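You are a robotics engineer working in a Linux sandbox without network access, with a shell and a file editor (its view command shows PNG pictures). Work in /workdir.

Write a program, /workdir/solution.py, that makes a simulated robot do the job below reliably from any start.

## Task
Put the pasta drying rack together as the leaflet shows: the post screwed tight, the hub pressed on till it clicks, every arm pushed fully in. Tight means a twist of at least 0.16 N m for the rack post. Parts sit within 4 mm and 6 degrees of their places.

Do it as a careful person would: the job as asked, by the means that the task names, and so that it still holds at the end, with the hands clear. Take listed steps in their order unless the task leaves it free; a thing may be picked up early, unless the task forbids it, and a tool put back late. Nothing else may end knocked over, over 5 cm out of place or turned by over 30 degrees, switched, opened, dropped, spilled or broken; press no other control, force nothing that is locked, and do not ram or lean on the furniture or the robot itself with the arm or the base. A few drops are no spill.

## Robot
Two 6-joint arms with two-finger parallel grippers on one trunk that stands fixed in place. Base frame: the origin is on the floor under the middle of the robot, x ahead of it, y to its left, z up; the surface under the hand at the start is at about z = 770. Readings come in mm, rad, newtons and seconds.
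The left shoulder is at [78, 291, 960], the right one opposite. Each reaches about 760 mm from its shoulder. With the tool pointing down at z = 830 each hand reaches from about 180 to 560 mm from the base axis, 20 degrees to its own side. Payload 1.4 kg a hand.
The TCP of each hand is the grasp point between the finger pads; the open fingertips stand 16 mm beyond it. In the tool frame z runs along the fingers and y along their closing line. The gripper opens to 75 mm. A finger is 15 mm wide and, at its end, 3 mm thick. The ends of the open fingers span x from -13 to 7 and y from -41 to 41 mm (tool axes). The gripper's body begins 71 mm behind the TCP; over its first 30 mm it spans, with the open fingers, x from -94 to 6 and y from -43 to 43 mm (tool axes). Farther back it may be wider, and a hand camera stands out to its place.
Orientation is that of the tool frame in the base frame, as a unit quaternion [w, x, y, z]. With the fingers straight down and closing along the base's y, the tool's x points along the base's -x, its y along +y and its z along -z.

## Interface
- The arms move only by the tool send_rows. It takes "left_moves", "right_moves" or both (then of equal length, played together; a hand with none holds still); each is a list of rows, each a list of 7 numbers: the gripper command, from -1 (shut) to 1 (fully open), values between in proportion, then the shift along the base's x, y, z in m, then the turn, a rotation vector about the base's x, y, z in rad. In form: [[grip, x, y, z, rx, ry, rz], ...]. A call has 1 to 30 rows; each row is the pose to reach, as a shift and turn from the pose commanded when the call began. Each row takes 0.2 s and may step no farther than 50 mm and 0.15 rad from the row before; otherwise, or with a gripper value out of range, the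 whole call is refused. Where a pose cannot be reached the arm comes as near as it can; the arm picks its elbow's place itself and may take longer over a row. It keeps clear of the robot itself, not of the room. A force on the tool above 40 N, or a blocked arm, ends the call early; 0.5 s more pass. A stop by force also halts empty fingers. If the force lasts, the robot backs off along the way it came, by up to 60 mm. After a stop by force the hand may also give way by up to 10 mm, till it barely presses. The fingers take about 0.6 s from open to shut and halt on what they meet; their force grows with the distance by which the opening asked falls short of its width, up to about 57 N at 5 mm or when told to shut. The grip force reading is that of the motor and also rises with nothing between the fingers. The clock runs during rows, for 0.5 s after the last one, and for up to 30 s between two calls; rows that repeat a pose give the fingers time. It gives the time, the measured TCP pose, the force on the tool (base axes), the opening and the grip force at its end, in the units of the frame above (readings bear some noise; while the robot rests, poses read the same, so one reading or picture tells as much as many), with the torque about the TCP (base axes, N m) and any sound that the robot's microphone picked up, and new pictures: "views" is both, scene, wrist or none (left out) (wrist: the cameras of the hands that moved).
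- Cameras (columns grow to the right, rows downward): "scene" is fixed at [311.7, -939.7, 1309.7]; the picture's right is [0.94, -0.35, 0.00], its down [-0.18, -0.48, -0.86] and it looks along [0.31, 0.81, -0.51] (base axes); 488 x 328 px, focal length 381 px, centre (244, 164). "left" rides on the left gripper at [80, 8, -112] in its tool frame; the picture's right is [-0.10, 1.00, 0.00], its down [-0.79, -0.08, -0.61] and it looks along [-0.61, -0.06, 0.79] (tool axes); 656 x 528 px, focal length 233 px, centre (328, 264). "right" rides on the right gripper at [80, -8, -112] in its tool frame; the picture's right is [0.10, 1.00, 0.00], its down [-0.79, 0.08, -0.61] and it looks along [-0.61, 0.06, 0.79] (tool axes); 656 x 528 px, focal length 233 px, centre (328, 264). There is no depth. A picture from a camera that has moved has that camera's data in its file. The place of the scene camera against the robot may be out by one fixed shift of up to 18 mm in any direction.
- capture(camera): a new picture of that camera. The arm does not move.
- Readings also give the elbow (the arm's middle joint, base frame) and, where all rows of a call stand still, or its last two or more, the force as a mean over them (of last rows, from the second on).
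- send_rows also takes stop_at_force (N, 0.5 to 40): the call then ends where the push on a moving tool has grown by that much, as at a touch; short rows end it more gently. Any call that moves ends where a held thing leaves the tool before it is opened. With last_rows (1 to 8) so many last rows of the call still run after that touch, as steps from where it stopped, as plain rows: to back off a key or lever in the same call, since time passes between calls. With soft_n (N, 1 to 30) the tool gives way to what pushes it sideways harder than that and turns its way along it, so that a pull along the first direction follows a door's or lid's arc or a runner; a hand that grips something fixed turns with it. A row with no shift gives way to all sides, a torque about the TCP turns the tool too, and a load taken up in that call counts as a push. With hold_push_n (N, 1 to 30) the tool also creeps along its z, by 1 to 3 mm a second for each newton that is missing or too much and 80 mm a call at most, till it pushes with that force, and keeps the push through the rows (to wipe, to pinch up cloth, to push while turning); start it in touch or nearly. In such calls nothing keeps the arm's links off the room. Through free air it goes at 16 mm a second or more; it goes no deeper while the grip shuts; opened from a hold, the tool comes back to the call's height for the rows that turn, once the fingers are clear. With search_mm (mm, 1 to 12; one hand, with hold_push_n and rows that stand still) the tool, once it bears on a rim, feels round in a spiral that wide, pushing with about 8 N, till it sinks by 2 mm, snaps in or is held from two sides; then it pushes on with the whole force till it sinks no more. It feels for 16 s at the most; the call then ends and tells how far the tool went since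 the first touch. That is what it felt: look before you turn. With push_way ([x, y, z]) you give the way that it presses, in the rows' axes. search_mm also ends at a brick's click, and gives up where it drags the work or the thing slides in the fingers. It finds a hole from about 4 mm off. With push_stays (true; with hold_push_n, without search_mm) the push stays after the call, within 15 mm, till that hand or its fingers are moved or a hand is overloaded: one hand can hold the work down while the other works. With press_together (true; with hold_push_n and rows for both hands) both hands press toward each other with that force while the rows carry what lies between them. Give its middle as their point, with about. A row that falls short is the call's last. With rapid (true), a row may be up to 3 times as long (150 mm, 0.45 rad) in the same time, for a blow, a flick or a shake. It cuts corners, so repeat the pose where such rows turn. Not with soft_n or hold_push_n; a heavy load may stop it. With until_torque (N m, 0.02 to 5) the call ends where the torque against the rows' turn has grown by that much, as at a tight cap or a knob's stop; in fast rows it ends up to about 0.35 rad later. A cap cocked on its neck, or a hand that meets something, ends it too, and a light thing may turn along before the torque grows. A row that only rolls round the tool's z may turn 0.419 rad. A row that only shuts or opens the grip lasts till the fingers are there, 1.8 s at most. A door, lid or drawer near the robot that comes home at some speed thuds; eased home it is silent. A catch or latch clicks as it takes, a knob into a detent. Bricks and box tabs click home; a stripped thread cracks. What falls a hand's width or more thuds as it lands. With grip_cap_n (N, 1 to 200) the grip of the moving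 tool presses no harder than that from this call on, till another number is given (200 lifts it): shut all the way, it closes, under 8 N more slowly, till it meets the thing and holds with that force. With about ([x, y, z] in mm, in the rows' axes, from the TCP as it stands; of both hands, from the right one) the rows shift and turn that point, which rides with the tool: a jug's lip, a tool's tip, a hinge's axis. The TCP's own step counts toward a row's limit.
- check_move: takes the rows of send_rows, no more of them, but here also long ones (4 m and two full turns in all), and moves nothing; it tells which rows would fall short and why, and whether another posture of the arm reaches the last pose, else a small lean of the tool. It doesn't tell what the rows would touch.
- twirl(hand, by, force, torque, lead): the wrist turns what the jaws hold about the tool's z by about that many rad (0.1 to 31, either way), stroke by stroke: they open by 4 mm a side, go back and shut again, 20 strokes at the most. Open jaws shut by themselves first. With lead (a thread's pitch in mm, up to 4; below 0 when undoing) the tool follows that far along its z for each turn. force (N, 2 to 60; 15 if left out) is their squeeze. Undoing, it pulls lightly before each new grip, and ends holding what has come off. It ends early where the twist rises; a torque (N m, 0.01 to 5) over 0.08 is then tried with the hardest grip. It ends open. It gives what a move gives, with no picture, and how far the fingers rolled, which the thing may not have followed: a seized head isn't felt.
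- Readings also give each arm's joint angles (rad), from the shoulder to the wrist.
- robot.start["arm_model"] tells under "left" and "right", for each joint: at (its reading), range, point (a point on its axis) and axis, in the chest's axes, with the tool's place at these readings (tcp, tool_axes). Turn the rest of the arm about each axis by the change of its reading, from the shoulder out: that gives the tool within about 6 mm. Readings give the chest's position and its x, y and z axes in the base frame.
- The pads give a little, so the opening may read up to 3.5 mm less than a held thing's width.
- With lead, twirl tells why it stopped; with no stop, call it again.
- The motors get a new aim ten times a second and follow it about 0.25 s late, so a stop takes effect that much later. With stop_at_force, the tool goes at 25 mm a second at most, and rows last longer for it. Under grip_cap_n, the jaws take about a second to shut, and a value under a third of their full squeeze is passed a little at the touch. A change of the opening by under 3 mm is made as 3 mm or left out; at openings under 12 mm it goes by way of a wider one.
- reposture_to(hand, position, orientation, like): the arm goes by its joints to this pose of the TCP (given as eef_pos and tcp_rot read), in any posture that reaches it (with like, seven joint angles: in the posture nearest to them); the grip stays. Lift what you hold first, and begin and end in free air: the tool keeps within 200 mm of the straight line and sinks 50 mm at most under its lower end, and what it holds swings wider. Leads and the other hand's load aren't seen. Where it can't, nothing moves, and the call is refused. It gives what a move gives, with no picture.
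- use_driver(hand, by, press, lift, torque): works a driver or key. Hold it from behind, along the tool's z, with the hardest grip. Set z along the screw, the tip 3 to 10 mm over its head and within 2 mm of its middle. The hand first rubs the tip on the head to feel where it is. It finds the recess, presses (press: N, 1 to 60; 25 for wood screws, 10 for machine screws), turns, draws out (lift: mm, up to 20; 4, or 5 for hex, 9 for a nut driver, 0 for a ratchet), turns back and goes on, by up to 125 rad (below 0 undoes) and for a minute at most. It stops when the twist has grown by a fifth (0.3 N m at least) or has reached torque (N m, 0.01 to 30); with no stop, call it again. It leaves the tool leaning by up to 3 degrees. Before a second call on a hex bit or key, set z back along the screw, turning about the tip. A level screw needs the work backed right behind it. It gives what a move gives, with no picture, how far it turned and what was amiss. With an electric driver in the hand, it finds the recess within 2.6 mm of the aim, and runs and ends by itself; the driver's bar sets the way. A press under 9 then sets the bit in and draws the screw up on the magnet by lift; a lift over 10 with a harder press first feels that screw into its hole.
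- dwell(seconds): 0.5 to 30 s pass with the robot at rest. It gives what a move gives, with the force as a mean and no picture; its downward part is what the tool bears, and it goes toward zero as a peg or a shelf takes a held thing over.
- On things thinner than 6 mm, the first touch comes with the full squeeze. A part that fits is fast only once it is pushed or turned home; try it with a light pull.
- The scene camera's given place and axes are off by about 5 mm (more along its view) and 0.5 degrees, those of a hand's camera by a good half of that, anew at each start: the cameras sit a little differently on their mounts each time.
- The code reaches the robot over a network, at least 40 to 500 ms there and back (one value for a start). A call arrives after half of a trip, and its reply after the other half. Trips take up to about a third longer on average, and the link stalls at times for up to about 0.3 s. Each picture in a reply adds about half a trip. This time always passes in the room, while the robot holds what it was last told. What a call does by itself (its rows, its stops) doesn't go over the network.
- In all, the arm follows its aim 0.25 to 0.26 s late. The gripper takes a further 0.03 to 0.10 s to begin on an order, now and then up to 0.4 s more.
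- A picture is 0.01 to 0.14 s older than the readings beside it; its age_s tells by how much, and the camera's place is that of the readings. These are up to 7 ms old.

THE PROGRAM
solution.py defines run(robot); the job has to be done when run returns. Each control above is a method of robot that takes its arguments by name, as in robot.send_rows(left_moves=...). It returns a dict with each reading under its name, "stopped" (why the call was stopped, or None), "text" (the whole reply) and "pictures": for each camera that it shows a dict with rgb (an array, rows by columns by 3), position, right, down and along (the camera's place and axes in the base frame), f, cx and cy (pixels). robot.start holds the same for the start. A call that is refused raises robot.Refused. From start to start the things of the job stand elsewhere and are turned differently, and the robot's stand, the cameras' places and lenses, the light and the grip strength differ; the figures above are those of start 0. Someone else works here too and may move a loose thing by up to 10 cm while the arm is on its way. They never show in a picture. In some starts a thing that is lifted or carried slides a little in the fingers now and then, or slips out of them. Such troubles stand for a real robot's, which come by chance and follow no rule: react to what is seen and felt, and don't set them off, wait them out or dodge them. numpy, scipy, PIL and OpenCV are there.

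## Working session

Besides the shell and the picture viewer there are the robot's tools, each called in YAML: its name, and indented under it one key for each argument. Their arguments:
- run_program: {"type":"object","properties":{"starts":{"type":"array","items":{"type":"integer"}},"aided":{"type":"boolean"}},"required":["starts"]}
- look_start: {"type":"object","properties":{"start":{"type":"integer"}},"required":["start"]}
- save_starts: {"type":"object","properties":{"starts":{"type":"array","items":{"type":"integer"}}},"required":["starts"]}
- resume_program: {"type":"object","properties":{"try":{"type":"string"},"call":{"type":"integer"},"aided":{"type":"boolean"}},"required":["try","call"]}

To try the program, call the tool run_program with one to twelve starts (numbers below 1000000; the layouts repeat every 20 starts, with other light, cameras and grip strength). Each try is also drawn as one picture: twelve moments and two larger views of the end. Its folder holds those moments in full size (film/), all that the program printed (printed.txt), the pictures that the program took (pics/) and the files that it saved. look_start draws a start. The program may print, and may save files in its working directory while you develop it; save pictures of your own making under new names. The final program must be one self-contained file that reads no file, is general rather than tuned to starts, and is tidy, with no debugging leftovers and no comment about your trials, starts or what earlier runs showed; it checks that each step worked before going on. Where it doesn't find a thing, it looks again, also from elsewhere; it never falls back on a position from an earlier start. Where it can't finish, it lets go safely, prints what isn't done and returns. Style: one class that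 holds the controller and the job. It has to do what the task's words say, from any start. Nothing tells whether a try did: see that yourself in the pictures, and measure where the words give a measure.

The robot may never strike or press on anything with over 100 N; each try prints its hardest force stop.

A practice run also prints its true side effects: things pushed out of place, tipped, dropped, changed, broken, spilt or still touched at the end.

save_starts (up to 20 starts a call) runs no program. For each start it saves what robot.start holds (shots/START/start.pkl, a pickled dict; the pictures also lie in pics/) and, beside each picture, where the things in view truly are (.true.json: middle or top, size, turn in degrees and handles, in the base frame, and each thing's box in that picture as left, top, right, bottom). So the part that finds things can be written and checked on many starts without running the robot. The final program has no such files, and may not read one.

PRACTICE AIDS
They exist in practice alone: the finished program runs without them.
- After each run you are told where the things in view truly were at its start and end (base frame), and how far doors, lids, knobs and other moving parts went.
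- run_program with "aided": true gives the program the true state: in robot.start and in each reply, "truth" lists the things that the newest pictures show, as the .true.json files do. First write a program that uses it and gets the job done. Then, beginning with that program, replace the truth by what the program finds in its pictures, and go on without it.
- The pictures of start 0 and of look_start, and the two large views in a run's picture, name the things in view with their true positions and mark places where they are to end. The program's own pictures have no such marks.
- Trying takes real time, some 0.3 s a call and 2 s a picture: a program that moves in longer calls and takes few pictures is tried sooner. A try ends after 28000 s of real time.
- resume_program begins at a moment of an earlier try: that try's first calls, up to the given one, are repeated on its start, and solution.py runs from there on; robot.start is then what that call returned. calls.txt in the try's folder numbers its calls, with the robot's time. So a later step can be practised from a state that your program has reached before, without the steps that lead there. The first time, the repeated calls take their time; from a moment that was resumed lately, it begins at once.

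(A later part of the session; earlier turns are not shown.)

```bash
cd /workdir && cat src/a_geo.py src/b_shapes.py src/c_vis.py src/d_arm.py
```

```text
"""Puts the pasta drying rack together: the post, the hub, then the arms as two crosses.

Lengths are in mm and angles in rad. A pose is a 4 x 4 matrix, a step is a shift followed by a rotation vector.
"""
from itertools import product
from types import SimpleNamespace as Record

import cv2
import numpy as np
from scipy.optimize import least_squares
from scipy.sparse.csgraph import shortest_path
from scipy.spatial import ConvexHull
from scipy.spatial.distance import cdist
from scipy.spatial.transform import Rotation

X, Y, Z = np.eye(3)
ZERO = np.zeros(3)
DEG = np.pi / 180


# ---------------------------------------------------------------- geometry

def length(vector):
    return float(np.linalg.norm(vector))


def unit(vectors):
    return vectors / np.linalg.norm(vectors, axis=-1, keepdims=True)


def turn(vector):
    return cv2.Rodrigues(np.asarray(vector, float))[0]


def turn_of(matrix):
    return Rotation.from_matrix(matrix).as_rotvec()


def frame(place=ZERO, axes=np.eye(3)):
    pose = np.eye(4)
    pose[:3, :3], pose[:3, 3] = axes, place
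    return pose


def inverse(pose):
    return frame(-pose[:3, :3].T @ pose[:3, 3], pose[:3, :3].T)


def carry(pose, points):
    return np.asarray(points, float) @ pose[:3, :3].T + pose[:3, 3]


def shifted(pose, shift):
    return frame(pose[:3, 3] + shift, pose[:3, :3])


def nudged(pose, step):
    """The pose shifted by step[:3] and turned by step[3:] about its own origin, in the outer axes."""
    return frame(pose[:3, 3] + step[:3], turn(step[3:]) @ pose[:3, :3])


def varied(pose, step, pivot):
    """The pose shifted by step[:3] and turned by step[3:] about the pivot, in its own axes."""
    axes = turn(step[3:])
    return pose @ frame(pivot + step[:3] - axes @ pivot, axes)


def step_between(start, end):
    return np.r_[end[:3, 3] - start[:3, 3], turn_of(end[:3, :3] @ start[:3, :3].T)]


def doubt(x=0.0, y=0.0, z=0.0, about_x=0.0, about_y=0.0, about_z=0.0):
    """How far a pose may be out along and about its own axes, given in mm and degrees."""
    return np.array([x, y, z, about_x * DEG, about_y * DEG, about_z * DEG])


def heading(angle):
    return np.array([np.cos(angle), np.sin(angle), 0.0])


def bearing(vector):
    return np.arctan2(vector[1], vector[0])


def level_distance(a, b):
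    return length(a[:2] - b[:2])


def wrap(angle, period=2 * np.pi):
    return (angle + period / 2) % period - period / 2


def rod_frame(place, yaw):
    """A frame with its z level along the yaw and its x downward."""
    return frame(place, np.column_stack([-Z, np.cross(Z, heading(yaw)), heading(yaw)]))


def tool_frame(place, yaw, pitch):
    """The tool heading along the yaw and pitched below the level, with its camera underneath."""
    return frame(place, turn(Z * yaw) @ turn(Y * (pitch + np.pi / 2)))


def yaw_of(tool):
    return bearing(np.cross(tool[:3, 1], Z))


def pose_from(position, quaternion):
    return frame(position, Rotation.from_quat(np.roll(quaternion, -1)).as_matrix())


def turn_onto(start, end):
    """The least turn that takes one direction to another."""
    axis = np.cross(start, end)
    return turn(axis * np.arctan2(length(axis), start @ end) / max(length(axis), 1e-9))


def axes_from(*axes):
    return Rotation.from_matrix(np.column_stack(axes)).as_matrix()


# ---------------------------------------------------------------- shapes

def ring(radius, height, count=16, phase=0.0):
    angle = phase + 2 * np.pi * np.arange(count) / count
    return np.column_stack([radius * np.cos(angle), radius * np.sin(angle), np.full(count, float(height))])


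def box(x, y, z):
    return np.array([[a, b, c] for a in x for b in y for c in z], float)


def solid(points):
    """The points' convex hull: its faces as rows (normal, offset), and a ball around it."""
    middle = points.mean(axis=0)
    return Record(faces=np.unique(ConvexHull(points).equations.round(6), axis=0), middle=middle,
                  radius=np.linalg.norm(points - middle, axis=1).max() + 2)


def line_edge(start, end, spacing=3.0):
    """Rows (point, step to the next point) along a straight edge."""
    count = max(2, int(length(end - start) / spacing))
    share = (np.arange(count)[:, None] + 0.5) / count
    return np.hstack([start + share * (end - start), np.tile((end - start) / count, (count, 1))])


def round_edge(radius, height, pose=np.eye(4), spacing=3.0):
    count = max(16, int(2 * np.pi * radius / spacing))
    points = ring(radius, height, count)
    return np.hstack([carry(pose, points), np.cross(Z * 2 * np.pi / count, points) @ pose[:3, :3].T])


def turned_shape(*pieces):
    """A shape turned about its z axis. Each convex piece is a list of (radius, z) from its bottom up."""
    rims = []
    for piece in pieces:
        slopes = np.vstack([[1, 0], np.diff(piece, axis=0), [-1, 0]])
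        rims += [Record(radius=radius, z=z, slopes=slopes[k:k + 2], edge=round_edge(radius, z, spacing=min(3.0, radius / 3)))
                 for k, (radius, z) in enumerate(piece)]
    return Record(rims=rims, edges=[], solids=[solid(np.vstack([ring(r, z, 32) for r, z in piece])) for piece in pieces])


def hub_shape(knob, flat, bottom, top, hole):
    shape = turned_shape(knob)
    low, high = (ring(flat / np.cos(np.pi / 8), z, 8, np.pi / 8) for z in (bottom, top))
    shape.solids.append(solid(np.vstack([low, high])))
    for k in range(8):
        shape.edges += [line_edge(low[k - 1], low[k]), line_edge(high[k - 1], high[k]), line_edge(low[k], high[k]),
                        round_edge(hole, flat, rod_frame(Z * (bottom + top) / 2, k * np.pi / 4), 2.0)]
    return shape


def finger_outline(*lines):
    return Record(rims=[], solids=[], edges=[line_edge(np.multiply(a, [1, side, 1]), np.multiply(b, [1, side, 1]), 1.5)
                                             for line in lines for a, b in zip(line, line[1:]) for side in (-1, 1)])


def gripper_shape(gap):
    """The fingers and the body of a gripper, in the tool frame."""
    tip = [[7, 0, 16], [-9, 0, 14], [7, 2, 16], [-9, 2, 14]]
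    knee = [[8, 0, -16], [-28, 0, -16], [8, 6, -16], [-28, 4, -16]]
    root = [[10, 0, -55], [-56, 0, -55], [10, 20, -55], [-56, 10, -55], [8, 0, -72], [8, 23, -72], [-94, 0, -72], [-94, 23, -72]]
    fingers = [(np.array(points, float) + Y * gap / 2) * [1, side, 1] for points in (tip + knee, knee + root) for side in (-1, 1)]
    barrel = np.vstack([ring(33, z, 12) for z in (-90, -200)]) - X * 44
    return Record(solids=[solid(points) for points in fingers + [box((-94, 8), (-45, 45), (-60, -100)), barrel]])


def edges_seen_from(shape, eye):
    """The shape's fixed edges, and its outline as seen from the eye."""
    edges = list(shape.edges)
    away = np.hypot(eye[0], eye[1])
    for rim in shape.rims:
        outward = rim.edge[:, :2] @ eye[:2] / rim.radius - rim.radius
        below, above = (outward * dz - (eye[2] - rim.z) * dr > 0 for dr, dz in rim.slopes)
        edges.append(rim.edge[below != above])
        widening, rise = rim.slopes[1]
        if widening == 0 and away > rim.radius * 1.05:
            for side in (-1, 1):
                start = rim.radius * heading(bearing(eye) + side * np.arccos(rim.radius / away)) + Z * rim.z
                edges.append(line_edge(start, start + Z * rise, min(3.0, rise / 12)))
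    return np.vstack(edges)


def beads(radius, points):
    """Balls as rows (x, y, z, radius). They stand in for a body where only its clearance matters."""
    return np.column_stack([points, np.full(len(points), float(radius))])


def rod_beads(radius, top):
    return beads(radius, np.linspace(radius, top - radius, 15)[:, None] * Z)


def hand_beads(gap):
    """The fingers, the gripper's body, the wrist and the camera on its strut."""
    finger = np.array([[-1, 1, 9, 7], [-3, 2, -5, 9], [-18, 2, -15, 9], [-2, 4, -22, 9], [-10, 8, -42, 17], [-38, 5, -45, 15]])
    return np.vstack([(finger + [0, gap / 2, 0, 0]) * [1, side, 1, 1] for side in (-1, 1)]
                     + [beads(24, box((-72, -43, -14), (-24, 0, 24), [-80])), beads(36, box([-44], [0], (-120, -160, -200))),
                        beads(50, [[-35, 0, -240]]), beads(22, box([80], (-8, 8), [-120])), beads(12, box((20, 48), [0], [-124]))])


def carry_beads(pose, balls):
    return np.column_stack([carry(pose, balls[:, :3]), balls[:, 3]])


def gaps_between(balls, others):
    return cdist(balls[:, :3], others[:, :3]) - balls[:, 3:] - others[:, 3]


OPEN_FINGERS = finger_outline([[6.8, 38.9, 14.5], [8.1, 43.5, -16.0], [9.9, 57.6, -54.4]],
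                              [[5.0, 37.5, 14.4], [-7.9, 37.4, 13.0], [-40.0, 37.7, -33.8]])

# The parts. Each has its z along its axis and its origin at the end that goes onto or into another part.
ARM_LENGTH, ARM_RADIUS, ARM_DEPTH = 155.0, 6.0, 20.7
POST_RADIUS, POST_SHOULDER, POST_TOP = 14.0, 199.8, 214.0
FOOT_RADIUS, FOOT_HEIGHT, POST_SEAT, STUD_TOP = 85.0, 19.0, 19.5, 34.0
HUB_FLAT, HOLE_HEIGHT, KNOB_RADIUS, KNOB_GRIP = 40.0, 13.65, 13.2, 47.0

# A seat is the mouth of a joint, in the part that offers it, with its z outward and the depth of the finished joint.
STUD = Record(name="stud", mouth=frame(Z * STUD_TOP), depth=STUD_TOP - POST_SEAT)
TENON = Record(name="tenon", mouth=frame(Z * POST_TOP), depth=POST_TOP - POST_SHOULDER)
HOLES = [Record(name=f"hole {k + 1}", cross=k % 2, depth=ARM_DEPTH,
                mouth=rod_frame(HUB_FLAT * heading(k * np.pi / 4) + Z * HOLE_HEIGHT, k * np.pi / 4)) for k in range(8)]

# From above, a part shows at about its height over the board as a patch of its stuff, with half sizes between inner
# and outer, and is tried there at each of its yaws. Loose and slip tell how it may shift on the board and in the fingers.
KINDS = {
    "foot": Record(shape=turned_shape([(84, 1), (FOOT_RADIUS, 2.2), (FOOT_RADIUS, 15.4), (81.7, FOOT_HEIGHT)],
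                                      [(3.3, 17), (3.3, 33), (2.3, STUD_TOP)]),
                   beads=beads(10, np.vstack([ring(75, 9, 32), ring(40, 9), Z * 24])), middle=Z * 10, lies=False,
                   stuff="marble", height=12.0, inner=(54, 54), outer=(102, 102), yaws=[0], loose=doubt(6, 6)),
    "post": Record(shape=turned_shape([(13, 0), (POST_RADIUS, 1), (POST_RADIUS, 198.5), (12.8, POST_SHOULDER)],
                                      [(8, 198), (8, 213), (7, POST_TOP)]),
                   beads=rod_beads(POST_RADIUS, POST_TOP), middle=Z * 104, lies=True,
                   stuff="wood", height=19.0, inner=(90, 9), outer=(126, 30), yaws=[0, 180], loose=doubt(2, 6, 6, 3, 1),
                   slip=doubt(2, 1, 4, 1.5, 4), width=27.0, opening=60.0, weight=0.9),
    "hub": Record(shape=hub_shape([(KNOB_RADIUS, 24), (KNOB_RADIUS, 50), (11, 53.7)], 40.1, 0.6, 26.7, 6.6),
                  beads=beads(14, np.vstack([ring(29, 13.5, 8), Z * 40])), middle=Z * 20, lies=False,
                  stuff="wood", height=16.0, inner=(27, 27), outer=(60, 60), yaws=[0, 15, 30], loose=doubt(6, 6, 0.5, 0, 0, 6),
                  slip=doubt(2, 2, 2, 4, 4, 4), width=26.4, opening=60.0, weight=1.1),
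    "arm": Record(shape=turned_shape([(4.3, 0), (ARM_RADIUS, 1.8), (ARM_RADIUS, 153.2), (4.3, ARM_LENGTH)]),
                  beads=rod_beads(ARM_RADIUS, ARM_LENGTH), middle=Z * ARM_LENGTH / 2, lies=True,
                  stuff="wood", height=11.0, inner=(69, 3), outer=(90, 15), yaws=[0], loose=doubt(2, 4, 6, 3, 1),
                  slip=doubt(2, 1, 4, 1.5, 4), width=11.0, opening=38.0, weight=0.1),
}


# ---------------------------------------------------------------- pictures

def make_view(picture):
    rgb = picture["rgb"].astype(np.float32)
    return Record(tones=cv2.GaussianBlur(rgb, (0, 0), 0.6) / 128, size=np.array(rgb.shape[1::-1]), f=picture["f"],
                  centre=np.array([picture["cx"], picture["cy"]]) - 0.5,
                  pose=frame(picture["position"], axes_from(picture["right"], picture["down"], picture["along"])))


def project(points, f, centre):
    """Pixels of points given in a camera's frame."""
    return centre + f * points[..., :2] / np.maximum(points[..., 2:], 1.0)


def in_picture(view, points):
    pixels = project(points, view.f, view.centre)
    return (points[..., 2] > 15) & np.all((pixels > 3) & (pixels < view.size - 4), axis=-1)


def sample(image, pixels):
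    return cv2.remap(image, pixels.astype(np.float32), None, cv2.INTER_CUBIC, borderMode=cv2.BORDER_REPLICATE)


def hidden(points, shape, pose, grown):
    """Which points the shape hides, all in the camera's frame; it is grown by so many mm for each point."""
    back = inverse(pose)
    eye, rays = back[:3, 3], points @ back[:3, :3].T
    found = np.zeros(len(points), bool)
    for piece in shape.solids:
        share = np.clip(rays @ (piece.middle - eye) / np.sum(rays ** 2, axis=1), 0, 1)
        near = np.flatnonzero(np.linalg.norm(eye + share[:, None] * rays - piece.middle, axis=1) < piece.radius)
        rate = rays[near] @ piece.faces[:, :3].T
        cut = (grown[near, None] - piece.faces[:, :3] @ eye - piece.faces[:, 3]) / np.where(np.abs(rate) < 1e-9, 1e-9, rate)
        found[near] |= np.where(rate < 0, cut, 0).max(axis=1, initial=0) < np.where(rate >= 0, cut, 1).min(axis=1, initial=1)
    return found


def find_edges(view, pixels, normals, width):
    """The offset along each normal to the clearest edge nearby, and how strong that edge is."""
    offsets = np.arange(-width - 1.5, width + 1.6, 0.5)
    along = normals[:, ::-1] * [1, -1]
    spots = pixels[:, None] + offsets[:, None] * normals[:, None]
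    profile = sum(sample(view.tones, spots + k * along[:, None]) for k in (-1.2, 0, 1.2)) / 3
    slope = profile[:, 2:] - profile[:, :-2]
    grey = slope.mean(axis=2)
    strength = np.sqrt(grey ** 2 + 9 * np.sum((slope - grey[..., None]) ** 2, axis=2))
    before, middle, after = strength[:, :-2], strength[:, 1:-1], strength[:, 2:]
    offsets = offsets[2:-2]
    score = np.where((middle >= before) & (middle > after), middle * np.exp(-(offsets / width) ** 2), 0.0)
    best, rows = score.argmax(axis=1), np.arange(len(pixels))
    before, middle, after = before[rows, best], middle[rows, best], after[rows, best]
    fine = 0.25 * (after - before) / np.maximum(2 * middle - before - after, 1e-6)
    return offsets[best] + np.clip(fine, -0.5, 0.5), np.where(score[rows, best] > 0, middle, 0.0)


def mark_edges(view, shapes, poses, count, width):
    """Pairs the visible edge points of the first count shapes with the nearest edges in the picture."""
    edges = [edges_seen_from(shape, inverse(pose)[:3, 3]) for shape, pose in zip(shapes[:count], poses)]
    body = np.repeat(np.arange(count), [len(part) for part in edges])
    edges = np.vstack(edges)
    points, steps = np.einsum("nij,nkj->kni", poses[body, :3, :3], edges.reshape(-1, 2, 3))
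    points = points + poses[body, :3, 3]
    pixels = project(points, view.f, view.centre)
    along = project(points + steps, view.f, view.centre) - pixels
    spacing = np.linalg.norm(along, axis=1)
    keep = np.flatnonzero(in_picture(view, points) & (spacing > 0.3))
    for index, (shape, pose) in enumerate(zip(shapes, poses)):
        keep = keep[~hidden(points[keep], shape, pose, np.where(body[keep] == index, -0.25, 1.0))]
    normals = along[keep, ::-1] * [-1, 1] / spacing[keep, None]
    offset, strength = find_edges(view, pixels[keep], normals, width) if len(keep) else (np.zeros(0), np.zeros(0))
    return (body[keep], edges[keep, :3], pixels[keep] + offset[:, None] * normals, normals,
            np.clip((strength - 0.02) / 0.08, 0, 1), np.minimum(spacing[keep] / 3, 1))


def fit(views, shapes, count, place, spread, widths, start=None):
    """Fits a scene to the edges in its pictures, searching ever narrower bands of the given widths in pixels.

    place(x) gives the poses of all shapes in each camera's frame, and x is expected to be zero within the spread.
    The first count shapes are measured; the others only hide them. For each measured shape the result tells how
    many of its edge points were in view (shown) and how many of them lie on an edge of the picture (matched).
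    """
    x = np.zeros(len(spread)) if start is None else start
    for width in widths:
        marks = [mark_edges(view, own, poses, count, width) for view, own, poses in zip(views, shapes, place(x))]
        shot = np.repeat(np.arange(len(views)), [len(mark[0]) for mark in marks])
        body, points, found, normals, clear, worth = (np.concatenate(column) for column in zip(*marks))
        f, centre = np.array([[view.f] for view in views])[shot], np.array([view.centre for view in views])[shot]

        def misses(guess):
            poses = place(guess)[shot, body]
            seen = np.einsum("nij,nj->ni", poses[:, :3, :3], points) + poses[:, :3, 3]
            return np.sum((project(seen, f, centre) - found) * normals, axis=1)

        miss = misses(x)
        slopes = np.column_stack([(misses(x + 1e-3 * step) - miss) / 1e-3 for step in np.diag(spread)])
        move = np.zeros(len(x))
        for scale in np.geomspace(width, max(0.4, width / 5), 6):
            weight = worth * clear / (1 + ((miss + slopes @ move) / scale) ** 2) ** 2 / (0.7 + 0.75 * scale) ** 2
            move = -np.linalg.solve(slopes.T @ (slopes * weight[:, None]) + np.eye(len(x)), slopes.T @ (weight * miss) + x / spread)
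        x = x + move * spread
    agree = (np.abs(miss + slopes @ move) < 1.0) & (clear > 0.3)
    tally = np.zeros((2, len(views), count))
    np.add.at(tally[0], (shot, body), worth)
    np.add.at(tally[1], (shot, body), worth * agree)
    return Record(x=x, shown=tally[0], matched=tally[1])


def share_found(result, members):
    """How much of the outline of each group of shapes a fit has found; a short outline counts for less."""
    return members @ result.matched.sum(axis=0) / (members @ result.shown.sum(axis=0) + 8)


# The work area seen from above, as a grid of cells.
CELL = 3.0
PLAN = np.stack(np.meshgrid(np.arange(240, 820, CELL), np.arange(-700, 700, CELL), [0.0], indexing="ij"), axis=-1)[:, :, 0]


def plan_of(view, camera, tool, gripper, height):
    """Which cells the picture shows steeply enough, and how far each looks like the board, like wood and like marble."""
    back = inverse(camera)
    points = carry(back, PLAN + Z * height)
    known = in_picture(view, points) & (np.linalg.norm(points, axis=2) < 1.9 * (camera[2, 3] - height))
    known[known] = ~hidden(points[known], gripper, back @ tool, np.full(known.sum(), 2.0))
    r, g, b = cv2.split(np.log(np.maximum(sample(view.tones, project(points, view.f, view.centre)), 0) + 0.1))
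    red, yellow = r - g, r - b
    not_blue = known & (yellow > -0.2)
    if not_blue.sum() < 500:
        return None
    board = not_blue & (red < np.percentile(red[not_blue], 8) + 0.06)
    red, yellow, blue = (layer - np.median(layer[board]) for layer in (red, yellow, b))
    marble = np.clip(red / 0.04 - 0.6, 0, 1) * np.clip((0.17 - yellow) / 0.06, 0, 1) * np.clip(blue / 0.1, 0, 1)
    return {"known": known, "board": board, "wood": np.clip(yellow / 0.12 - 0.5, 0, 1), "marble": marble}


def board_area(plans):
    """The cells within the outline of the largest stretch of board."""
    votes = sum(plan["board"] - 0.3 * plan["known"] for plan in plans if plan)
    cells = cv2.morphologyEx((votes > 0).astype(np.uint8), cv2.MORPH_OPEN, np.ones((5, 5), np.uint8))
    outline = max(cv2.findContours(cells, cv2.RETR_EXTERNAL, cv2.CHAIN_APPROX_SIMPLE)[0], key=cv2.contourArea)
    return cv2.fillConvexPoly(np.zeros_like(cells), cv2.convexHull(outline), 1)


def cells_of(points):
    """The column and the row of the plan under each point."""
    return (points[..., 1::-1] - PLAN[0, 0, 1::-1]) / CELL


def find_patches(plan, kind):
    """Places and yaws at which a patch of the kind's stuff and size stands out, the clearest first."""
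    known = plan["known"]
    rows, columns = np.nonzero(known)
    layers = np.dstack([plan[kind.stuff] * known, known]).astype(np.float32)
    middle = np.array([columns.max() + columns.min(), rows.max() + rows.min()]) / 2
    size = int(np.hypot(np.ptp(rows), np.ptp(columns))) + 1
    (long, wide), (end, side) = (np.round(np.array(sizes) / CELL).astype(int) for sizes in (kind.inner, kind.outer))
    best, yaws = np.zeros(known.shape, np.float32), np.zeros(known.shape)
    for yaw in np.arange(0, 180, 3) * DEG if long > wide else np.arange(0, 90, 30) * DEG:
        axes = np.array([[np.cos(yaw), -np.sin(yaw)], [np.sin(yaw), np.cos(yaw)]])
        warp = np.column_stack([axes, size / 2 - axes @ middle])
        turned = cv2.warpAffine(layers, warp, (size, size))

        def mean(across, along, unseen):
            total, weight = cv2.split(cv2.blur(turned, (2 * across + 1, 2 * along + 1)))
            return total + (1 - weight) * unseen

        sides, ends = mean(1, long, 0.5), mean(wide, 1, 0.5)
        around = np.maximum(np.roll(sides, side, 1), np.roll(sides, -side, 1)) + (np.roll(ends, end, 0) + np.roll(ends, -end, 0)) / 2
        score = cv2.GaussianBlur(mean(wide, long, 0.3) - 0.6 * around, (0, 0), 0.2 * (side - wide), sigmaY=0.3 * (end - long))
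        score = cv2.warpAffine(score, warp, known.shape[::-1], flags=cv2.INTER_LINEAR | cv2.WARP_INVERSE_MAP)
        yaws[score > best] = yaw
        best = np.maximum(best, score)
    peaks = (best > 0.4) & (best == cv2.dilate(best, np.ones((4 * wide + 11,) * 2, np.uint8)))
    return sorted(zip(best[peaks], PLAN[peaks], yaws[peaks]), key=lambda peak: -peak[0])


# ---------------------------------------------------------------- the arms' joints

JOINTS = [0, 1, 3, 4, 5, 6]
STIFFNESS = np.array([80.0, 80.0, 80.0, 11.0, 11.0, 11.0])        # N m per rad
DEAD_BAND = np.array([0.45, 1.4, 0.9, 1.0, 0.85, 0.75]) * DEG     # how far a sliding joint trails its aim
MOST_FOLDED = 0.36                                                # the elbow's limit, short of the arm meeting itself


def make_chain(model, chest):
    chain = Record(at=np.array(model["at"])[JOINTS], points=carry(chest, model["point"])[JOINTS],
                   axes=unit(np.array(model["axis"])[JOINTS]) @ chest[:3, :3].T,
                   tool=chest @ frame(model["tcp"], axes_from(*model["tool_axes"])))
    chain.low, chain.high = (np.array(model["range"])[JOINTS] + [0.03, -0.03]).T
    chain.low[2] = MOST_FOLDED
    return chain


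def links(chain, joints):
    """The tool's pose, and a point and the axis of each joint."""
    moved, points, axes = np.eye(4), [], []
    for point, axis, angle in zip(chain.points, chain.axes, joints - chain.at):
        points.append(moved[:3, :3] @ point + moved[:3, 3])
        axes.append(moved[:3, :3] @ axis)
        swing = turn(axis * angle)
        moved = moved @ frame(point - swing @ point, swing)
    return moved @ chain.tool, np.array(points), np.array(axes)


def forward(chain, joints):
    return links(chain, joints)[0]


def jacobian(chain, joints, point=ZERO):
    """How a point of the tool shifts and the tool turns with each joint."""
    tool, points, axes = links(chain, joints)
    return np.vstack([np.cross(axes, carry(tool, point) - points).T, axes.T])


def solve(chain, pose, seed, low, high):
    """The joints within the limits that come nearest to the pose, and by how many mm they miss it."""
    joints, weight = np.clip(seed, low, high), np.array([1, 1, 1, 200, 200, 200.0])
    for _ in range(40):
        miss = step_between(forward(chain, joints), pose) * weight
        slopes = jacobian(chain, joints) * weight[:, None]
        pull = slopes.T @ miss
        slopes[:, ((joints <= low) & (pull < 0)) | ((joints >= high) & (pull > 0))] = 0
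        step = np.linalg.solve(slopes.T @ slopes + 50 * np.eye(6), slopes.T @ miss)
        joints = np.clip(joints + step * min(1.0, 0.3 / max(np.abs(step).max(), 1e-9)), low, high)
        if np.abs(step).max() < 3e-4:
            break
    return joints, length(miss)


def poses_between(start, end, pace):
    step = step_between(start, end)
    count = int(max(length(step[:3]), 270 * length(step[3:])) / pace) + 1
    return [nudged(start, step * share) for share in np.arange(1, count + 1) / count]
```

```bash
cd /workdir && cat src/e_ctl.py
```

```text
# ---------------------------------------------------------------- the controller and the job

BOARD_LEVEL = 779.0
ROOM = 35.0                                                       # the clearance that a travelling hand tries to keep
PLAY = 0.6 * DEG                                                  # how far a joint may differ from its corrected reading
CLEAR, FAINT = 0.55, 0.35                                         # shares of an outline that must be found
WIDE, NEAR = (14, 9, 6, 4, 2.5, 2), (6, 4, 2.5, 2)                # bands in which edges are sought

# A stance is (distance before a target, height over it, pitch in degrees).
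OVERVIEWS = [((550, 320), (80, 230, 74)), ((500, -10), (110, 240, 70)), ((580, 95), (150, 120, 45))]
SEARCH_STANCES = [(80, 200, 72), (130, 200, 62), (180, 200, 55), (120, 300, 55), (200, 300, 45)]
STUD_STANCES = [(90, 66, 40), (120, 75, 35), (160, 90, 30)]
TENON_STANCES = [(130, 7, 25), (160, 15, 30), (200, 20, 25)]
RACK_STANCES = [(110, 70, 45), (160, 70, 45), (200, 70, 35)]

# The holds by which the rack is turned, with their height over the board and the pull that lightens it.
POST_HOLD = Record(height=100.0, pitch=15 * DEG, width=27.0, lift=3.0)
KNOB_HOLD = Record(height=POST_SEAT + POST_SHOULDER + KNOB_GRIP + 1, pitch=40 * DEG, width=26.4, lift=4.5)
FOOT_TORQUE = 1.0                                                 # N m with which the foot turns on the board
TIGHT = 0.6                                                       # N m: far more than is asked, and than friction can feign
PRESS_REACH, WORK_REACH = 455.0, 495.0                            # from the nearer shoulder: for the hub, for the arms
ARM_GRIP = 97.5                                                   # from an arm's nose
ARM_FORCES = (8.5, 10, 10, 11, 11, 12, 12, 13, 13)
MOST_SETBACKS = 20
OUTWARD = 8 * DEG                                                 # how far the hands at the hub lean apart


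class RackBuilder:
    """Controls both arms and does the job. A setback is raised as a RuntimeError, and the step is then tried anew.

    Each part has a parent (the board, a hand or another part) and its local pose in that parent. An arm's true joints
    are its readings, plus an offset found at the outset, plus the slack that its last picture showed.
    """

    def __init__(self, robot):
        self.robot, self.now, self.heard = robot, robot.start, ""
        self.hands = [self.make_hand(index, name, side) for index, (name, side) in enumerate((("left", 1), ("right", -1)))]
        self.board = Record(name="board", parent=None, local=frame(Z * BOARD_LEVEL), kind=Record(middle=ZERO), area=None, cradles=[])
        names = ["foot", "post", "hub"] + [f"arm {k + 1}" for k in range(8)]
        self.parts = [Record(name=name, kind=KINDS[name.split()[0]], parent=self.board, local=None, lost=True,
                             fast=False, seat=None, home=None, troubles=0) for name in names]
        self.foot, self.post, self.hub, *self.arms = self.parts
        self.work_place, self.inspected = None, False

    def make_hand(self, index, name, side):
        chest = frame(self.now["chest position"], axes_from(*self.now["chest axes"]))
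        chain = make_chain(self.now["arm_model"][name], chest)
        tool = pose_from(self.now[name + "_eef_pos"], self.now[name + "_tcp_rot"])
        return Record(name=name, index=index, side=side, chain=chain, base=chain.points[0],
                      mount=inverse(tool) @ make_view(self.now["pictures"][name]).pose, offset=np.zeros(6), slack=np.zeros(6),
                      aim=None, adrift=True, fix=None, opening=75.0, hold=None)

    # ------------------------------------------------------------ where things are

    def call(self, control, **arguments):
        self.now = getattr(self.robot, control)(**arguments)
        self.heard += "".join(line for line in self.now["text"].splitlines() if line.startswith("heard"))

    def joints(self, hand):
        """The joint readings, sharpened by the finer reading of the tool's pose."""
        coarse = np.array(self.now[hand.name + "_joint angles"])[JOINTS]
        tool = pose_from(self.now[hand.name + "_eef_pos"], self.now[hand.name + "_tcp_rot"])
        weight = np.array([8, 8, 8, 1000, 1000, 1000.0])
        miss = step_between(forward(hand.chain, coarse), tool) * weight
        slopes = jacobian(hand.chain, coarse) * weight[:, None]
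        return coarse + np.linalg.solve(slopes.T @ slopes + 1500 ** 2 * np.eye(6), slopes.T @ miss)

    def tool(self, hand, joints=None):
        return forward(hand.chain, (self.joints(hand) if joints is None else joints) + hand.offset + hand.slack)

    def gap(self, hand):
        return self.now[hand.name + "_finger_gap"]

    def other(self, hand):
        return self.hands[1 - hand.index]

    def by_distance(self, place):
        return sorted(self.hands, key=lambda hand: level_distance(hand.base, place))

    def pose(self, thing, tools=None):
        if thing in self.hands:
            return self.tool(thing) if tools is None else tools[thing.index]
        return thing.local if thing.parent is None else self.pose(thing.parent, tools) @ thing.local

    def middle(self, part):
        return carry(self.pose(part), part.kind.middle)

    def level(self):
        return self.board.local[2, 3]

    def attach(self, part, parent):
        part.local, part.parent = inverse(self.pose(parent)) @ self.pose(part), parent

    def held(self, hand):
        return next((part for part in self.parts if part.parent is hand), None)

    def rides_on(self, part, thing):
        return part is thing or part in self.parts and self.rides_on(part.parent, thing)

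    def known(self):
        lost = [part for part in self.parts if part.lost]
        return [part for part in self.parts if not any(self.rides_on(part, other) for other in lost)]

    def rack(self):
        """The foot with all that has been put onto it."""
        return [part for part in self.parts if self.rides_on(part, self.foot)]

    # ------------------------------------------------------------ reach and room

    def solve(self, hand, pose, seed=None):
        """The joint readings at which the tool comes nearest to the pose, and by how many mm it misses."""
        error = hand.offset + hand.slack
        seed = self.joints(hand) if seed is None else seed
        joints, miss = solve(hand.chain, pose, seed + error, hand.chain.low + error, hand.chain.high + error)
        return joints - error, miss

    def reach(self, hand, pose, seed=None):
        joints, miss = self.solve(hand, pose, seed)
        if miss > 6:
            raise RuntimeError(f"the {hand.name} hand cannot reach {pose[:3, 3].round()}")
        return joints

    def clearance(self, hand, spare=(), opening=None):
        """A function that tells how far the hand and its load, at a tool pose, stay from all but the spared things."""
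        load, other = self.held(hand), self.other(hand)
        own = [hand_beads(load.kind.width if load else opening or hand.opening)]
        own = np.vstack(own + [carry_beads(load.local, load.kind.beads)] if load else own)
        others = np.vstack([carry_beads(self.pose(part), part.kind.beads) for part in self.known() if part not in (load, *spare)]
                           + [carry_beads(self.tool(other), hand_beads(other.opening) + [0, 0, 0, 15])] * (other not in spare)
                           + [beads(0, [hand.base])])

        def room(tool):
            balls = carry_beads(tool, own)
            return min(gaps_between(balls, others).min(), (balls[:, 2] - balls[:, 3]).min() - self.level())
        return room

    def can_reach(self, hand, *poses):
        return all(self.solve(hand, pose)[1] < 1.5 for pose in poses)

    def facing(self, hand, target, stance, outward=0.0):
        """The tool's pose in a stance toward the target, swung by so many degrees away from the other hand."""
        distance, height, pitch = stance
        yaw = bearing(target - hand.base) - hand.side * outward * DEG
        return tool_frame(target - distance * heading(yaw) + Z * height, yaw, pitch * DEG)

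    def viewpoint(self, hand, target, stances):
        """The first pose in one of the stances toward the target that the hand reaches with room to spare, or None."""
        room = self.clearance(hand)
        poses = (self.facing(hand, target, stance, outward) for stance in stances for outward in (15, 30, 0, 45))
        return next((pose for pose in poses if room(pose) > 15 and self.can_reach(hand, pose)), None)

    # ------------------------------------------------------------ moves

    def take_command(self, hand):
        """Gives the arm an aim that is known exactly: the pose in which it stands."""
        hand.aim = np.clip(self.joints(hand), hand.chain.low, hand.chain.high)
        pose = forward(hand.chain, hand.aim)
        try:
            self.call("reposture_to", hand=hand.name, position=pose[:3, 3].tolist(), like=np.insert(hand.aim, 2, 0).tolist(),
                      orientation=np.roll(Rotation.from_matrix(pose[:3, :3]).as_quat(), 1).tolist())
            hand.adrift = False
        except self.robot.Refused:
            hand.adrift = True

    def play(self, *tracks, may_stop=False, **options):
        """Plays (hand, joint aims) tracks of equal length together, adding rows wherever a step is too long."""
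        tracks = [(hand, np.clip([hand.aim, *aims], hand.chain.low, hand.chain.high)) for hand, aims in tracks]
        marks, times = np.arange(len(tracks[0][1])), []
        for k in marks[:-1]:
            steps = [step_between(forward(hand.chain, aims[k]), forward(hand.chain, aims[k + 1])) for hand, aims in tracks]
            pieces = int(max(max(length(step[:3]) / 44, length(step[3:]) / 0.135) for step in steps)) + 1
            times += list(k + np.arange(1, pieces + 1) / pieces)
        for first in range(0, len(times), 30):
            moves = {}
            for hand, aims in tracks:
                start = forward(hand.chain, hand.aim)
                rows = np.column_stack([np.interp(times[first:first + 30], marks, column) for column in aims.T])
                steps = np.array([step_between(start, forward(hand.chain, row)) for row in rows]) / [1000, 1000, 1000, 1, 1, 1]
                moves[hand.name + "_moves"] = np.insert(steps, 0, hand.opening / 37.5 - 1, axis=1).tolist()
                hand.aim = rows[-1]
            self.call("send_rows", **moves, **options)
            trouble = self.now["stopped"] or ("out of reach" in self.now["text"] and "a row was out of reach")
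            if trouble:
                for hand, _ in tracks:
                    self.take_command(hand)
                if may_stop:
                    return False
                raise RuntimeError(trouble)
        return True

    def set_opening(self, hand, opening):
        if opening != hand.opening:
            hand.opening = opening
            self.play((hand, [hand.aim]))

    def give(self, hand, joints, force=ZERO, torque=ZERO, point=ZERO):
        """How far the joints give when the hand exerts a force (N) at a point of the tool, and a torque (N m)."""
        return jacobian(hand.chain, joints + hand.offset, point).T @ np.r_[force / 1000, torque] / STIFFNESS

    def twist(self, hand):
        """The torque about the upright through the TCP that the strain in the joints stands for."""
        joints = self.joints(hand)
        likely = np.array([0.004, 0.004, 0.004, 0.3, 0.3, 2.0])
        slopes = jacobian(hand.chain, joints + hand.offset).T * likely / (STIFFNESS * DEAD_BAND)[:, None]
        return likely[5] * np.linalg.solve(slopes.T @ slopes + np.eye(6), slopes.T @ ((hand.aim - joints) / DEAD_BAND))[5]

    def neutral(self, hand, joints):
        """The aim at which the joints would rest there under the hand's load, were there no friction."""
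        load = self.held(hand)
        return joints + self.give(hand, joints, Z * load.kind.weight, point=carry(load.local, load.kind.middle)) if load else joints

    def relax(self, *hands):
        self.play(*[(hand, [self.neutral(hand, self.joints(hand))] * 2) for hand in hands])

    def follow(self, hand, path, **wrench):
        """Takes the joints along the path, leading each by its dead band while it moves."""
        reached, lead, aims = self.joints(hand), np.zeros(6), []
        for joints in path:
            moving = np.abs(joints - reached) > 0.15 * DEG
            lead, reached = np.where(moving, np.sign(joints - reached), lead), np.where(moving, joints, reached)
            aims.append(self.neutral(hand, joints) + lead * DEAD_BAND + self.give(hand, joints, **wrench))
        self.play((hand, aims + [aims[-1]] * 2 + [self.neutral(hand, path[-1])]))

    def move(self, hand, *poses, pace=25.0, **wrench):
        """Takes the tool through the poses in straight lines, as far as it reaches."""
        path, start = [self.joints(hand)], self.tool(hand)
        for end in poses:
            for pose in poses_between(start, end, pace):
                path.append(self.solve(hand, pose, path[-1])[0])
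            start = end
        self.follow(hand, path[1:-1] + [(path[-2] + path[-1]) / 2, path[-1]], **wrench)

    def withdraw(self, hand, distance):
        tool = self.tool(hand)
        self.move(hand, shifted(tool, -distance * tool[:3, 2]))

    def travel(self, hand, goal):
        """Takes the tool to the goal by the shortest way that keeps clear of the parts and of the other hand."""
        if hand.adrift:
            self.take_command(hand)
        hand.fix, room = None, self.clearance(hand)
        nodes = [self.joints(hand), self.reach(hand, goal)]
        for joints, pose in zip(list(nodes), (self.tool(hand), goal)):
            back = 90 * unit((hand.base - pose[:3, 3]) * [1, 1, 0])
            up = Z * max(60.0, self.level() + 300 - pose[2, 3])
            nodes += [self.solve(hand, shifted(pose, shift), joints)[0] for shift in (Z * 70, up, back + Z * 40, back + up)]
        nodes.append(self.solve(hand, self.resting(hand))[0])

        def leg(start, end):
            step = step_between(self.tool(hand, nodes[start]), self.tool(hand, nodes[end]))
            count = int(max(length(step[:3]) / 32, length(step[3:]) / 0.12, np.abs(nodes[end] - nodes[start]).max() / 0.15)) + 1
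            return np.linspace(nodes[start], nodes[end], count + 1)

        costs, least = np.zeros((2, len(nodes), len(nodes)))
        for start, end in zip(*np.triu_indices(len(nodes), 1)):
            rooms = np.array([room(self.tool(hand, joints)) for joints in leg(start, end)])
            costs[start, end] = len(rooms) + np.sum((np.maximum(ROOM - rooms, 0) / 6) ** 2)
            least[start, end] = least[end, start] = rooms.min()
        following = shortest_path(costs, directed=False, indices=1, return_predecessors=True)[1]
        path, start = [], 0
        while start != 1:
            if least[start, following[start]] < min(3, room(self.tool(hand)), room(goal)) - 3:
                raise RuntimeError(f"the {hand.name} hand has no clear way to {goal[:3, 3].round()}")
            path += list(leg(start, following[start]))
            start = following[start]
        self.follow(hand, path[1:-1] + [(path[-2] + path[-1]) / 2, path[-1]])

    def resting(self, hand):
        return tool_frame(np.array([330, hand.side * 380, self.level() + 230]), 0.0, 65 * DEG)

    def park(self, hand):
        if length(self.tool(hand)[:3, 3] - self.resting(hand)[:3, 3]) > 40:
            self.travel(hand, self.resting(hand))

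    def land(self, hand, goal, way, beyond=0.0):
        """Runs up to the goal along the way, and beyond it, with every joint sliding so that friction acts alike each time.

        What the joints fall short of a goal in free air is made up for in the landings that follow.
        """
        start = self.joints(hand)
        there, past = (self.reach(hand, shifted(goal, way * distance)) for distance in (0, beyond))
        back = self.solve(hand, shifted(goal, -15 * way), there)[0]
        side = np.where(np.abs(there - back) > 0.3 * DEG, np.sign(there - back), 1.0)
        back = there - side * np.maximum(np.abs(there - back), np.repeat([0.8, 1.6], 3) * DEG)
        fix, gain = (np.zeros(6), 1.0) if hand.fix is None else (hand.fix, 0.5)
        aims = [self.neutral(hand, start + (back - start) * share) + np.sign(back - start) * DEAD_BAND for share in (0.5, 1, 1, 1)]
        aims += [self.neutral(hand, joints) + side * DEAD_BAND for joints in [*np.linspace(back, there, 5), (there + past) / 2, past, past]]
        self.play((hand, aims + fix))
        hand.fix = fix if beyond else fix + gain * (past - self.joints(hand))
```

```bash
cd /workdir && cat src/f_see.py src/z_dev.py
```

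```text
    # ------------------------------------------------------------ seeing

    def shoot(self, *hands):
        """New pictures from these hands, with the state of both hands at that moment."""
        self.play(*[(hand, [hand.aim]) for hand in hands], views="wrist")
        return Record(views=[(hand, make_view(self.now["pictures"][hand.name])) for hand in hands],
                      joints=[self.joints(hand) for hand in self.hands], slack=[hand.slack for hand in self.hands],
                      grippers=[gripper_shape(self.gap(hand)) for hand in self.hands])

    def tools_at(self, moment):
        return [forward(hand.chain, joints + hand.offset + slack) for hand, joints, slack in zip(self.hands, moment.joints, moment.slack)]

    def camera_at(self, moment):
        hand = moment.views[0][0]
        return self.tools_at(moment)[hand.index] @ hand.mount

    def adjust(self, moments, measured, loose, widths, play=PLAY, offsets=0.0):
        """Fits the joints and the loose (thing, doubt) pairs to the edges of the measured parts.

        Nothing changes until the result's accept() is called.
        """
        parts = measured + [part for part in self.known() if part not in measured]
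        shots = [(k, hand, view) for k, moment in enumerate(moments) for hand, view in moment.views]
        spread = np.zeros((1 + len(moments), 2, 6))
        spread[0] = offsets
        for k, hand, _ in shots:
            spread[1 + k, hand.index] = play
        spread = np.vstack([spread.reshape(-1, 6)] + [amount for _, amount in loose])
        state = np.vstack([hand.offset for hand in self.hands] + [moment.slack for moment in moments] + [np.zeros((len(loose), 6))])
        free, before = spread > 0, [thing.local for thing, _ in loose]

        def apply(x):
            values = state.copy()
            values[free] = x
            values = iter(values)
            for hand in self.hands:
                hand.offset = next(values)
            for moment in moments:
                moment.slack = [next(values), next(values)]
            for (thing, _), local in zip(loose, before):
                thing.local = varied(local, next(values), thing.kind.middle)

        def place(x):
            apply(x)
            tools = [self.tools_at(moment) for moment in moments]
            return np.array([inverse(tools[k][hand.index] @ hand.mount) @ np.array([self.pose(part, tools[k]) for part in parts] + tools[k])
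                             for k, hand, _ in shots])

        shapes = [[part.kind.shape for part in parts] + moments[k].grippers for k, _, _ in shots]
        result = fit([view for _, _, view in shots], shapes, len(measured), place, spread[free], widths, state[free])
        apply(state[free])
        result.accept = lambda: apply(result.x)
        return result

    def look(self, hands, loose, widths=NEAR, measured=None):
        """Measures the loose (part, doubt) pairs in new pictures, and returns those parts that it didn't recognise.

        The first of them is also tried from the edges of its doubt: always along its axis, which only its ends show,
        and in the other ways until it matches.
        """
        moment, measured, (subject, amount) = self.shoot(*hands), measured or self.known(), loose[0]
        families = np.array([[self.rides_on(part, thing) for part in measured] for thing, _ in loose])
        steps = [2.5 * sign * step for step in np.diag(amount)[[2, 5, 4, 3, 0, 1]] if step.any() for sign in (-1, 1)]
        local, best = subject.local, self.adjust([moment], measured, loose, widths)
        shares = share_found(best, families)
        for step in steps:
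            if step[2] or shares[0] < CLEAR:
                subject.local = varied(local, step, subject.kind.middle)
                result = self.adjust([moment], measured, loose, widths)
                if share_found(result, families)[0] > shares[0] + 0.015:
                    best, shares = result, share_found(result, families)
        subject.local = local
        if shares[0] > FAINT:
            best.accept()
            for hand in hands:
                hand.slack = moment.slack[hand.index]
        return [thing for (thing, _), share in zip(loose, shares) if share <= FAINT]

    def confirm(self, hands, loose, widths=NEAR, measured=None):
        """Looks, and gives a part up as lost if it is neither seen in its place nor in a hand."""
        for part in self.look(hands, loose, widths, measured):
            part.lost = part.parent is self.board
            raise RuntimeError(f"the {part.name} is not seen where it should be")

    def plan_at(self, moment, height):
        hand, view = moment.views[0]
        return plan_of(view, self.camera_at(moment), self.tools_at(moment)[hand.index], moment.grippers[hand.index], self.level() + height)

    def is_taken(self, part):
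        """Whether the part would lie mostly inside another one."""
        others = [carry_beads(self.pose(other), other.kind.beads) for other in self.known() if other is not part]
        return bool(others) and np.mean(gaps_between(carry_beads(self.pose(part), part.kind.beads), np.vstack(others)).min(axis=1) < 0) > 0.4

    def sight(self, moment, part, play):
        """Poses in which the lost part's outline fits a patch of its stuff in the picture, the best first."""
        kind, last, slack, sightings = part.kind, part.local, moment.slack, []
        plan = self.plan_at(moment, kind.height)
        for _, place, yaw in find_patches(plan, kind)[:10] if plan else []:
            for angle in yaw + np.array(kind.yaws) * DEG:
                part.local = rod_frame(place + Z * kind.height, angle) @ frame(-kind.middle) if kind.lies else frame(place, turn(Z * angle))
                if not self.is_taken(part):
                    result = self.adjust([moment], [part], [(part, 2 * kind.loose)], WIDE, play)
                    result.accept()
                    sightings.append(Record(share=share_found(result, [1]), local=part.local, moment=moment,
                                            seen=carry(inverse(self.camera_at(moment)), self.middle(part))))
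                    moment.slack = slack
        part.local = last
        return sorted((one for one in sightings if one.share > CLEAR), key=lambda one: -one.share)

    def spot_lost(self, moment):
        for kind in KINDS.values():
            lost = [part for part in self.parts if part.lost and part.kind is kind]
            for sighting in self.sight(moment, lost[0], PLAY / 3) if lost else []:
                if lost:
                    part, last = lost[0], lost[0].local
                    part.local = sighting.local
                    if self.is_taken(part):
                        part.local = last
                    else:
                        lost.pop(0).lost = False

    def calibrate_mount(self, hand, moments):
        """Finds how the camera sits on the hand from the outline of the open fingers."""
        views = [view for moment in moments for owner, view in moment.views if owner is hand]
        result = fit(views, [[OPEN_FINGERS]] * len(views), 1, lambda x: np.array([[inverse(nudged(hand.mount, x))]] * len(views)),
                     doubt(2.5, 2.5, 2.5, 0.25, 0.25, 0.25), WIDE)
        hand.mount = nudged(hand.mount, result.x)

    def calibrate_roughly(self, moments):
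        """Finds the joints' offsets with which the foot, the post and the hub show at one place in all pictures."""
        groups = [(part, [one for moment in moments for one in self.sight(moment, part, 3 * DEG)[:1]])
                  for part in (self.foot, self.post, self.hub)]
        groups = [(part, sightings) for part, sightings in groups if sightings]

        def misses(x):
            for hand, offset in zip(self.hands, x.reshape(2, 6)):
                hand.offset = offset * 2.5 * DEG
            rows = [x]
            for part, sightings in groups:
                places = np.array([carry(self.camera_at(one.moment), one.seen) for one in sightings])
                rows.append((places - np.r_[places.mean(axis=0)[:2], self.level() + part.kind.height]).ravel() / 4)
            return np.concatenate(rows)

        misses(least_squares(misses, np.zeros(12), loss="soft_l1").x)
        for part, sightings in groups:
            best = max(sightings, key=lambda one: one.share)
            shift = carry(self.camera_at(best.moment), best.seen) - carry(best.local, part.kind.middle)
            part.local, part.lost = shifted(best.local, shift * [1, 1, 0]), False

    def calibrate_finely(self, moments):
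        loose = [(part, part.kind.loose) for part in self.known()] + [(self.board, doubt(z=3))]
        if self.known():
            self.adjust(moments, self.known(), loose, WIDE, PLAY / 2, 2.5 * DEG).accept()

    def survey(self):
        """Looks over the work area with both hands, corrects their cameras and joints by it, and finds the parts."""
        moments = []
        for hand in self.hands:
            self.take_command(hand)
        for hand in self.hands:
            for (x, y), stance in OVERVIEWS:
                self.travel(hand, self.facing(hand, np.array([x, hand.side * y, self.level()]), stance))
                moments.append(self.shoot(hand))
            self.park(hand)
            self.calibrate_mount(hand, moments)
        self.calibrate_roughly(moments)
        self.calibrate_finely(moments)
        for moment in moments[::3] + moments[1::3] + moments[2::3]:
            self.spot_lost(moment)
        self.calibrate_finely(moments)
        self.board.area = board_area([self.plan_at(moment, 0) for moment in moments])
        self.board.cradles = [carry_beads(self.pose(part), part.kind.beads + [0, 0, 0, 12]) for part in self.known() if part.kind.lies]

    def search(self):
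        """Looks for the lost parts, first where they were last and then all over the work area."""
        targets = [self.middle(part) for part in self.parts if part.lost and part.local is not None]
        targets += [np.array([x, side * y, 0.0]) for (x, y), _ in OVERVIEWS for side in (-1, 1)]
        for target in targets:
            for hand in self.by_distance(target):
                if not any(part.lost for part in self.parts):
                    return
                pose = self.viewpoint(hand, np.r_[target[:2], self.level()], SEARCH_STANCES)
                if pose is not None and not self.held(hand):
                    self.travel(hand, pose)
                    self.take_stock(self.shoot(hand))
                    self.park(hand)

    def take_stock(self, moment):
        """Checks the loose parts that the picture shows well, and looks in it for the lost ones."""
        parts = self.known()
        if parts:
            result = self.adjust([moment], parts, [], WIDE)
            result.accept()
            for part, shown, matched in zip(parts, result.shown[0], result.matched[0]):
                part.lost = part.parent is self.board and shown > 30 and matched < 0.2 * shown
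        self.spot_lost(moment)


# ---------------------------------------------------------------- development harness
import pickle, time, traceback
np.set_printoptions(precision=2, suppress=True, linewidth=220)
STD = ('stops so far', 't:', 'left_', 'right_', 'chest', 'left joints', 'right joints')


class Dev(RackBuilder):
    n = 0

    def call(self, control, **a):
        super().call(control, **a)
        self.n += 1
        o = self.now
        extra = [l for l in o['text'].split('\n') if not l.startswith(STD)]
        if control != 'capture' and (extra or o['stopped']):
            print(f'  [{self.n}] t={o["t"]}', control, o['stopped'], extra)

    def save(self, name):
        pickle.dump({k: v for k, v in self.__dict__.items() if k not in ('robot',)}, open(name + '.snap', 'wb'))

    @classmethod
    def restore(cls, robot, path):
        s = cls.__new__(cls)
        s.__dict__.update(pickle.load(open(path, 'rb')))
        s.robot = robot
        if robot is not None:
            s.now = robot.start
        for part in s.parts:
            part.kind = KINDS[part.name.split()[0]]
            part.seat = part.seat and next(x for x in [STUD, TENON] + HOLES if x.name == part.seat.name)
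        for hand in s.hands:
            hand.hold = hand.hold and (POST_HOLD if hand.hold.height < 200 else KNOB_HOLD)
        return s

    def calibrate_roughly(self, moments):
        self.moments = moments
        self.save('survey')
        del self.moments
        super().calibrate_roughly(moments)

    def report(self):
        print('level', round(self.level(), 1), 'offsets', [h.offset / DEG for h in self.hands])
        print(' '.join(f'{p.name[0]}:' + ('lost' if p.lost else ','.join(f'{v:.0f}' for v in self.middle(p))) for p in self.parts))

    def next_step(self):
        step = super().next_step()
        if step is None:
            return None

        def logged():
            print(f'== {step.__name__} call {self.n} t {self.now["t"]}', 'rack', None if self.foot.local is None else self.centre())
            self.save(f'c{self.n:04d}_{step.__name__}')
            try:
                step()
            except RuntimeError:
                print('   ', [f'{f.name}:{f.lineno}' for f in traceback.extract_tb(__import__('sys').exc_info()[2])][1:], 'call', self.n)
                raise
            if step.__name__ == 'survey':
                self.report()
        return logged

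    def adjust(self, moments, measured, loose, *a, **k):
        r = super().adjust(moments, measured, loose, *a, **k)
        self.fits.append((r, measured))
        return r

    fits = []

    def shoot(self, *hands):
        m = super().shoot(*hands)
        if self.pending:
            self.spec = self.pending
            self.pending = None
            self.save(f'l{self.n:04d}')
        return m

    pending = None

    def look(self, hands, loose, widths=NEAR, measured=None):
        self.pending = (hands, loose, widths, measured)
        before = [self.pose(p) for p, _ in loose]
        locs = [p.local for p, _ in loose]
        del self.fits[:]
        out = super().look(hands, loose, widths, measured)
        txt = ''
        for (p, _), l0 in list(zip(loose, locs))[:3]:
            sh = max(share_found(r, np.array([self.rides_on(q, p) for q in m])) for r, m in self.fits)
            d = inverse(l0) @ p.local
            txt += f' {p.name}:{sh:.2f} {np.r_[carry(d, p.kind.middle) - p.kind.middle, turn_of(d[:3, :3]) / DEG].round(1)}'
            if p.seat is not None and p.parent is not self.board and self.owner(p.seat) in self.known():
                q = inverse(self.mouth(p.seat)) @ self.pose(p)
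                txt += f' AT {q[:3, 3].round(1)} tilt {(q[:2, 2] / DEG).round(1)}'
        print(f'  [{self.n}] look', ''.join(h.name[0] for h in hands), f'x{len(self.fits)}', txt, 'slack', [round(float(np.abs(h.slack).max() / DEG), 1) for h in hands], 'LOST' if out else '')
        return out

    def land(self, hand, goal, way, beyond=0.0):
        super().land(hand, goal, way, beyond)
        print(f'  [{self.n}] land', hand.name[0], (self.tool(hand)[:3, 3] - goal[:3, 3] - way * beyond).round(1))

    def push(self, hand, forces):
        out = []
        try:
            for f, d in zip(forces, super().push(hand, forces)):
                out.append(f'{f}:{d:.1f}')
                yield d
        finally:
            print(f'  [{self.n}] push', ' '.join(out))

    def stroke(self, hand, yaw, shift=ZERO):
        y0, c0 = yaw_of(self.tool(hand)), self.centre()
        tw = super().stroke(hand, yaw, shift)
        print(f'  [{self.n}] stroke {hand.name[0]} {y0 / DEG:.0f}->{yaw / DEG:.0f} got {yaw_of(self.tool(hand)) / DEG:.0f} twist {tw:.2f} shift {shift[:2].round()} moved {(self.centre() - c0)[:2].round()} gap {self.gap(hand)} strain {getattr(self, "strained", ZERO).round(1)}')
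        return tw

    def twist(self, hand):
        self.strained = (hand.aim - self.joints(hand)) / DEG
        return super().twist(hand)
```

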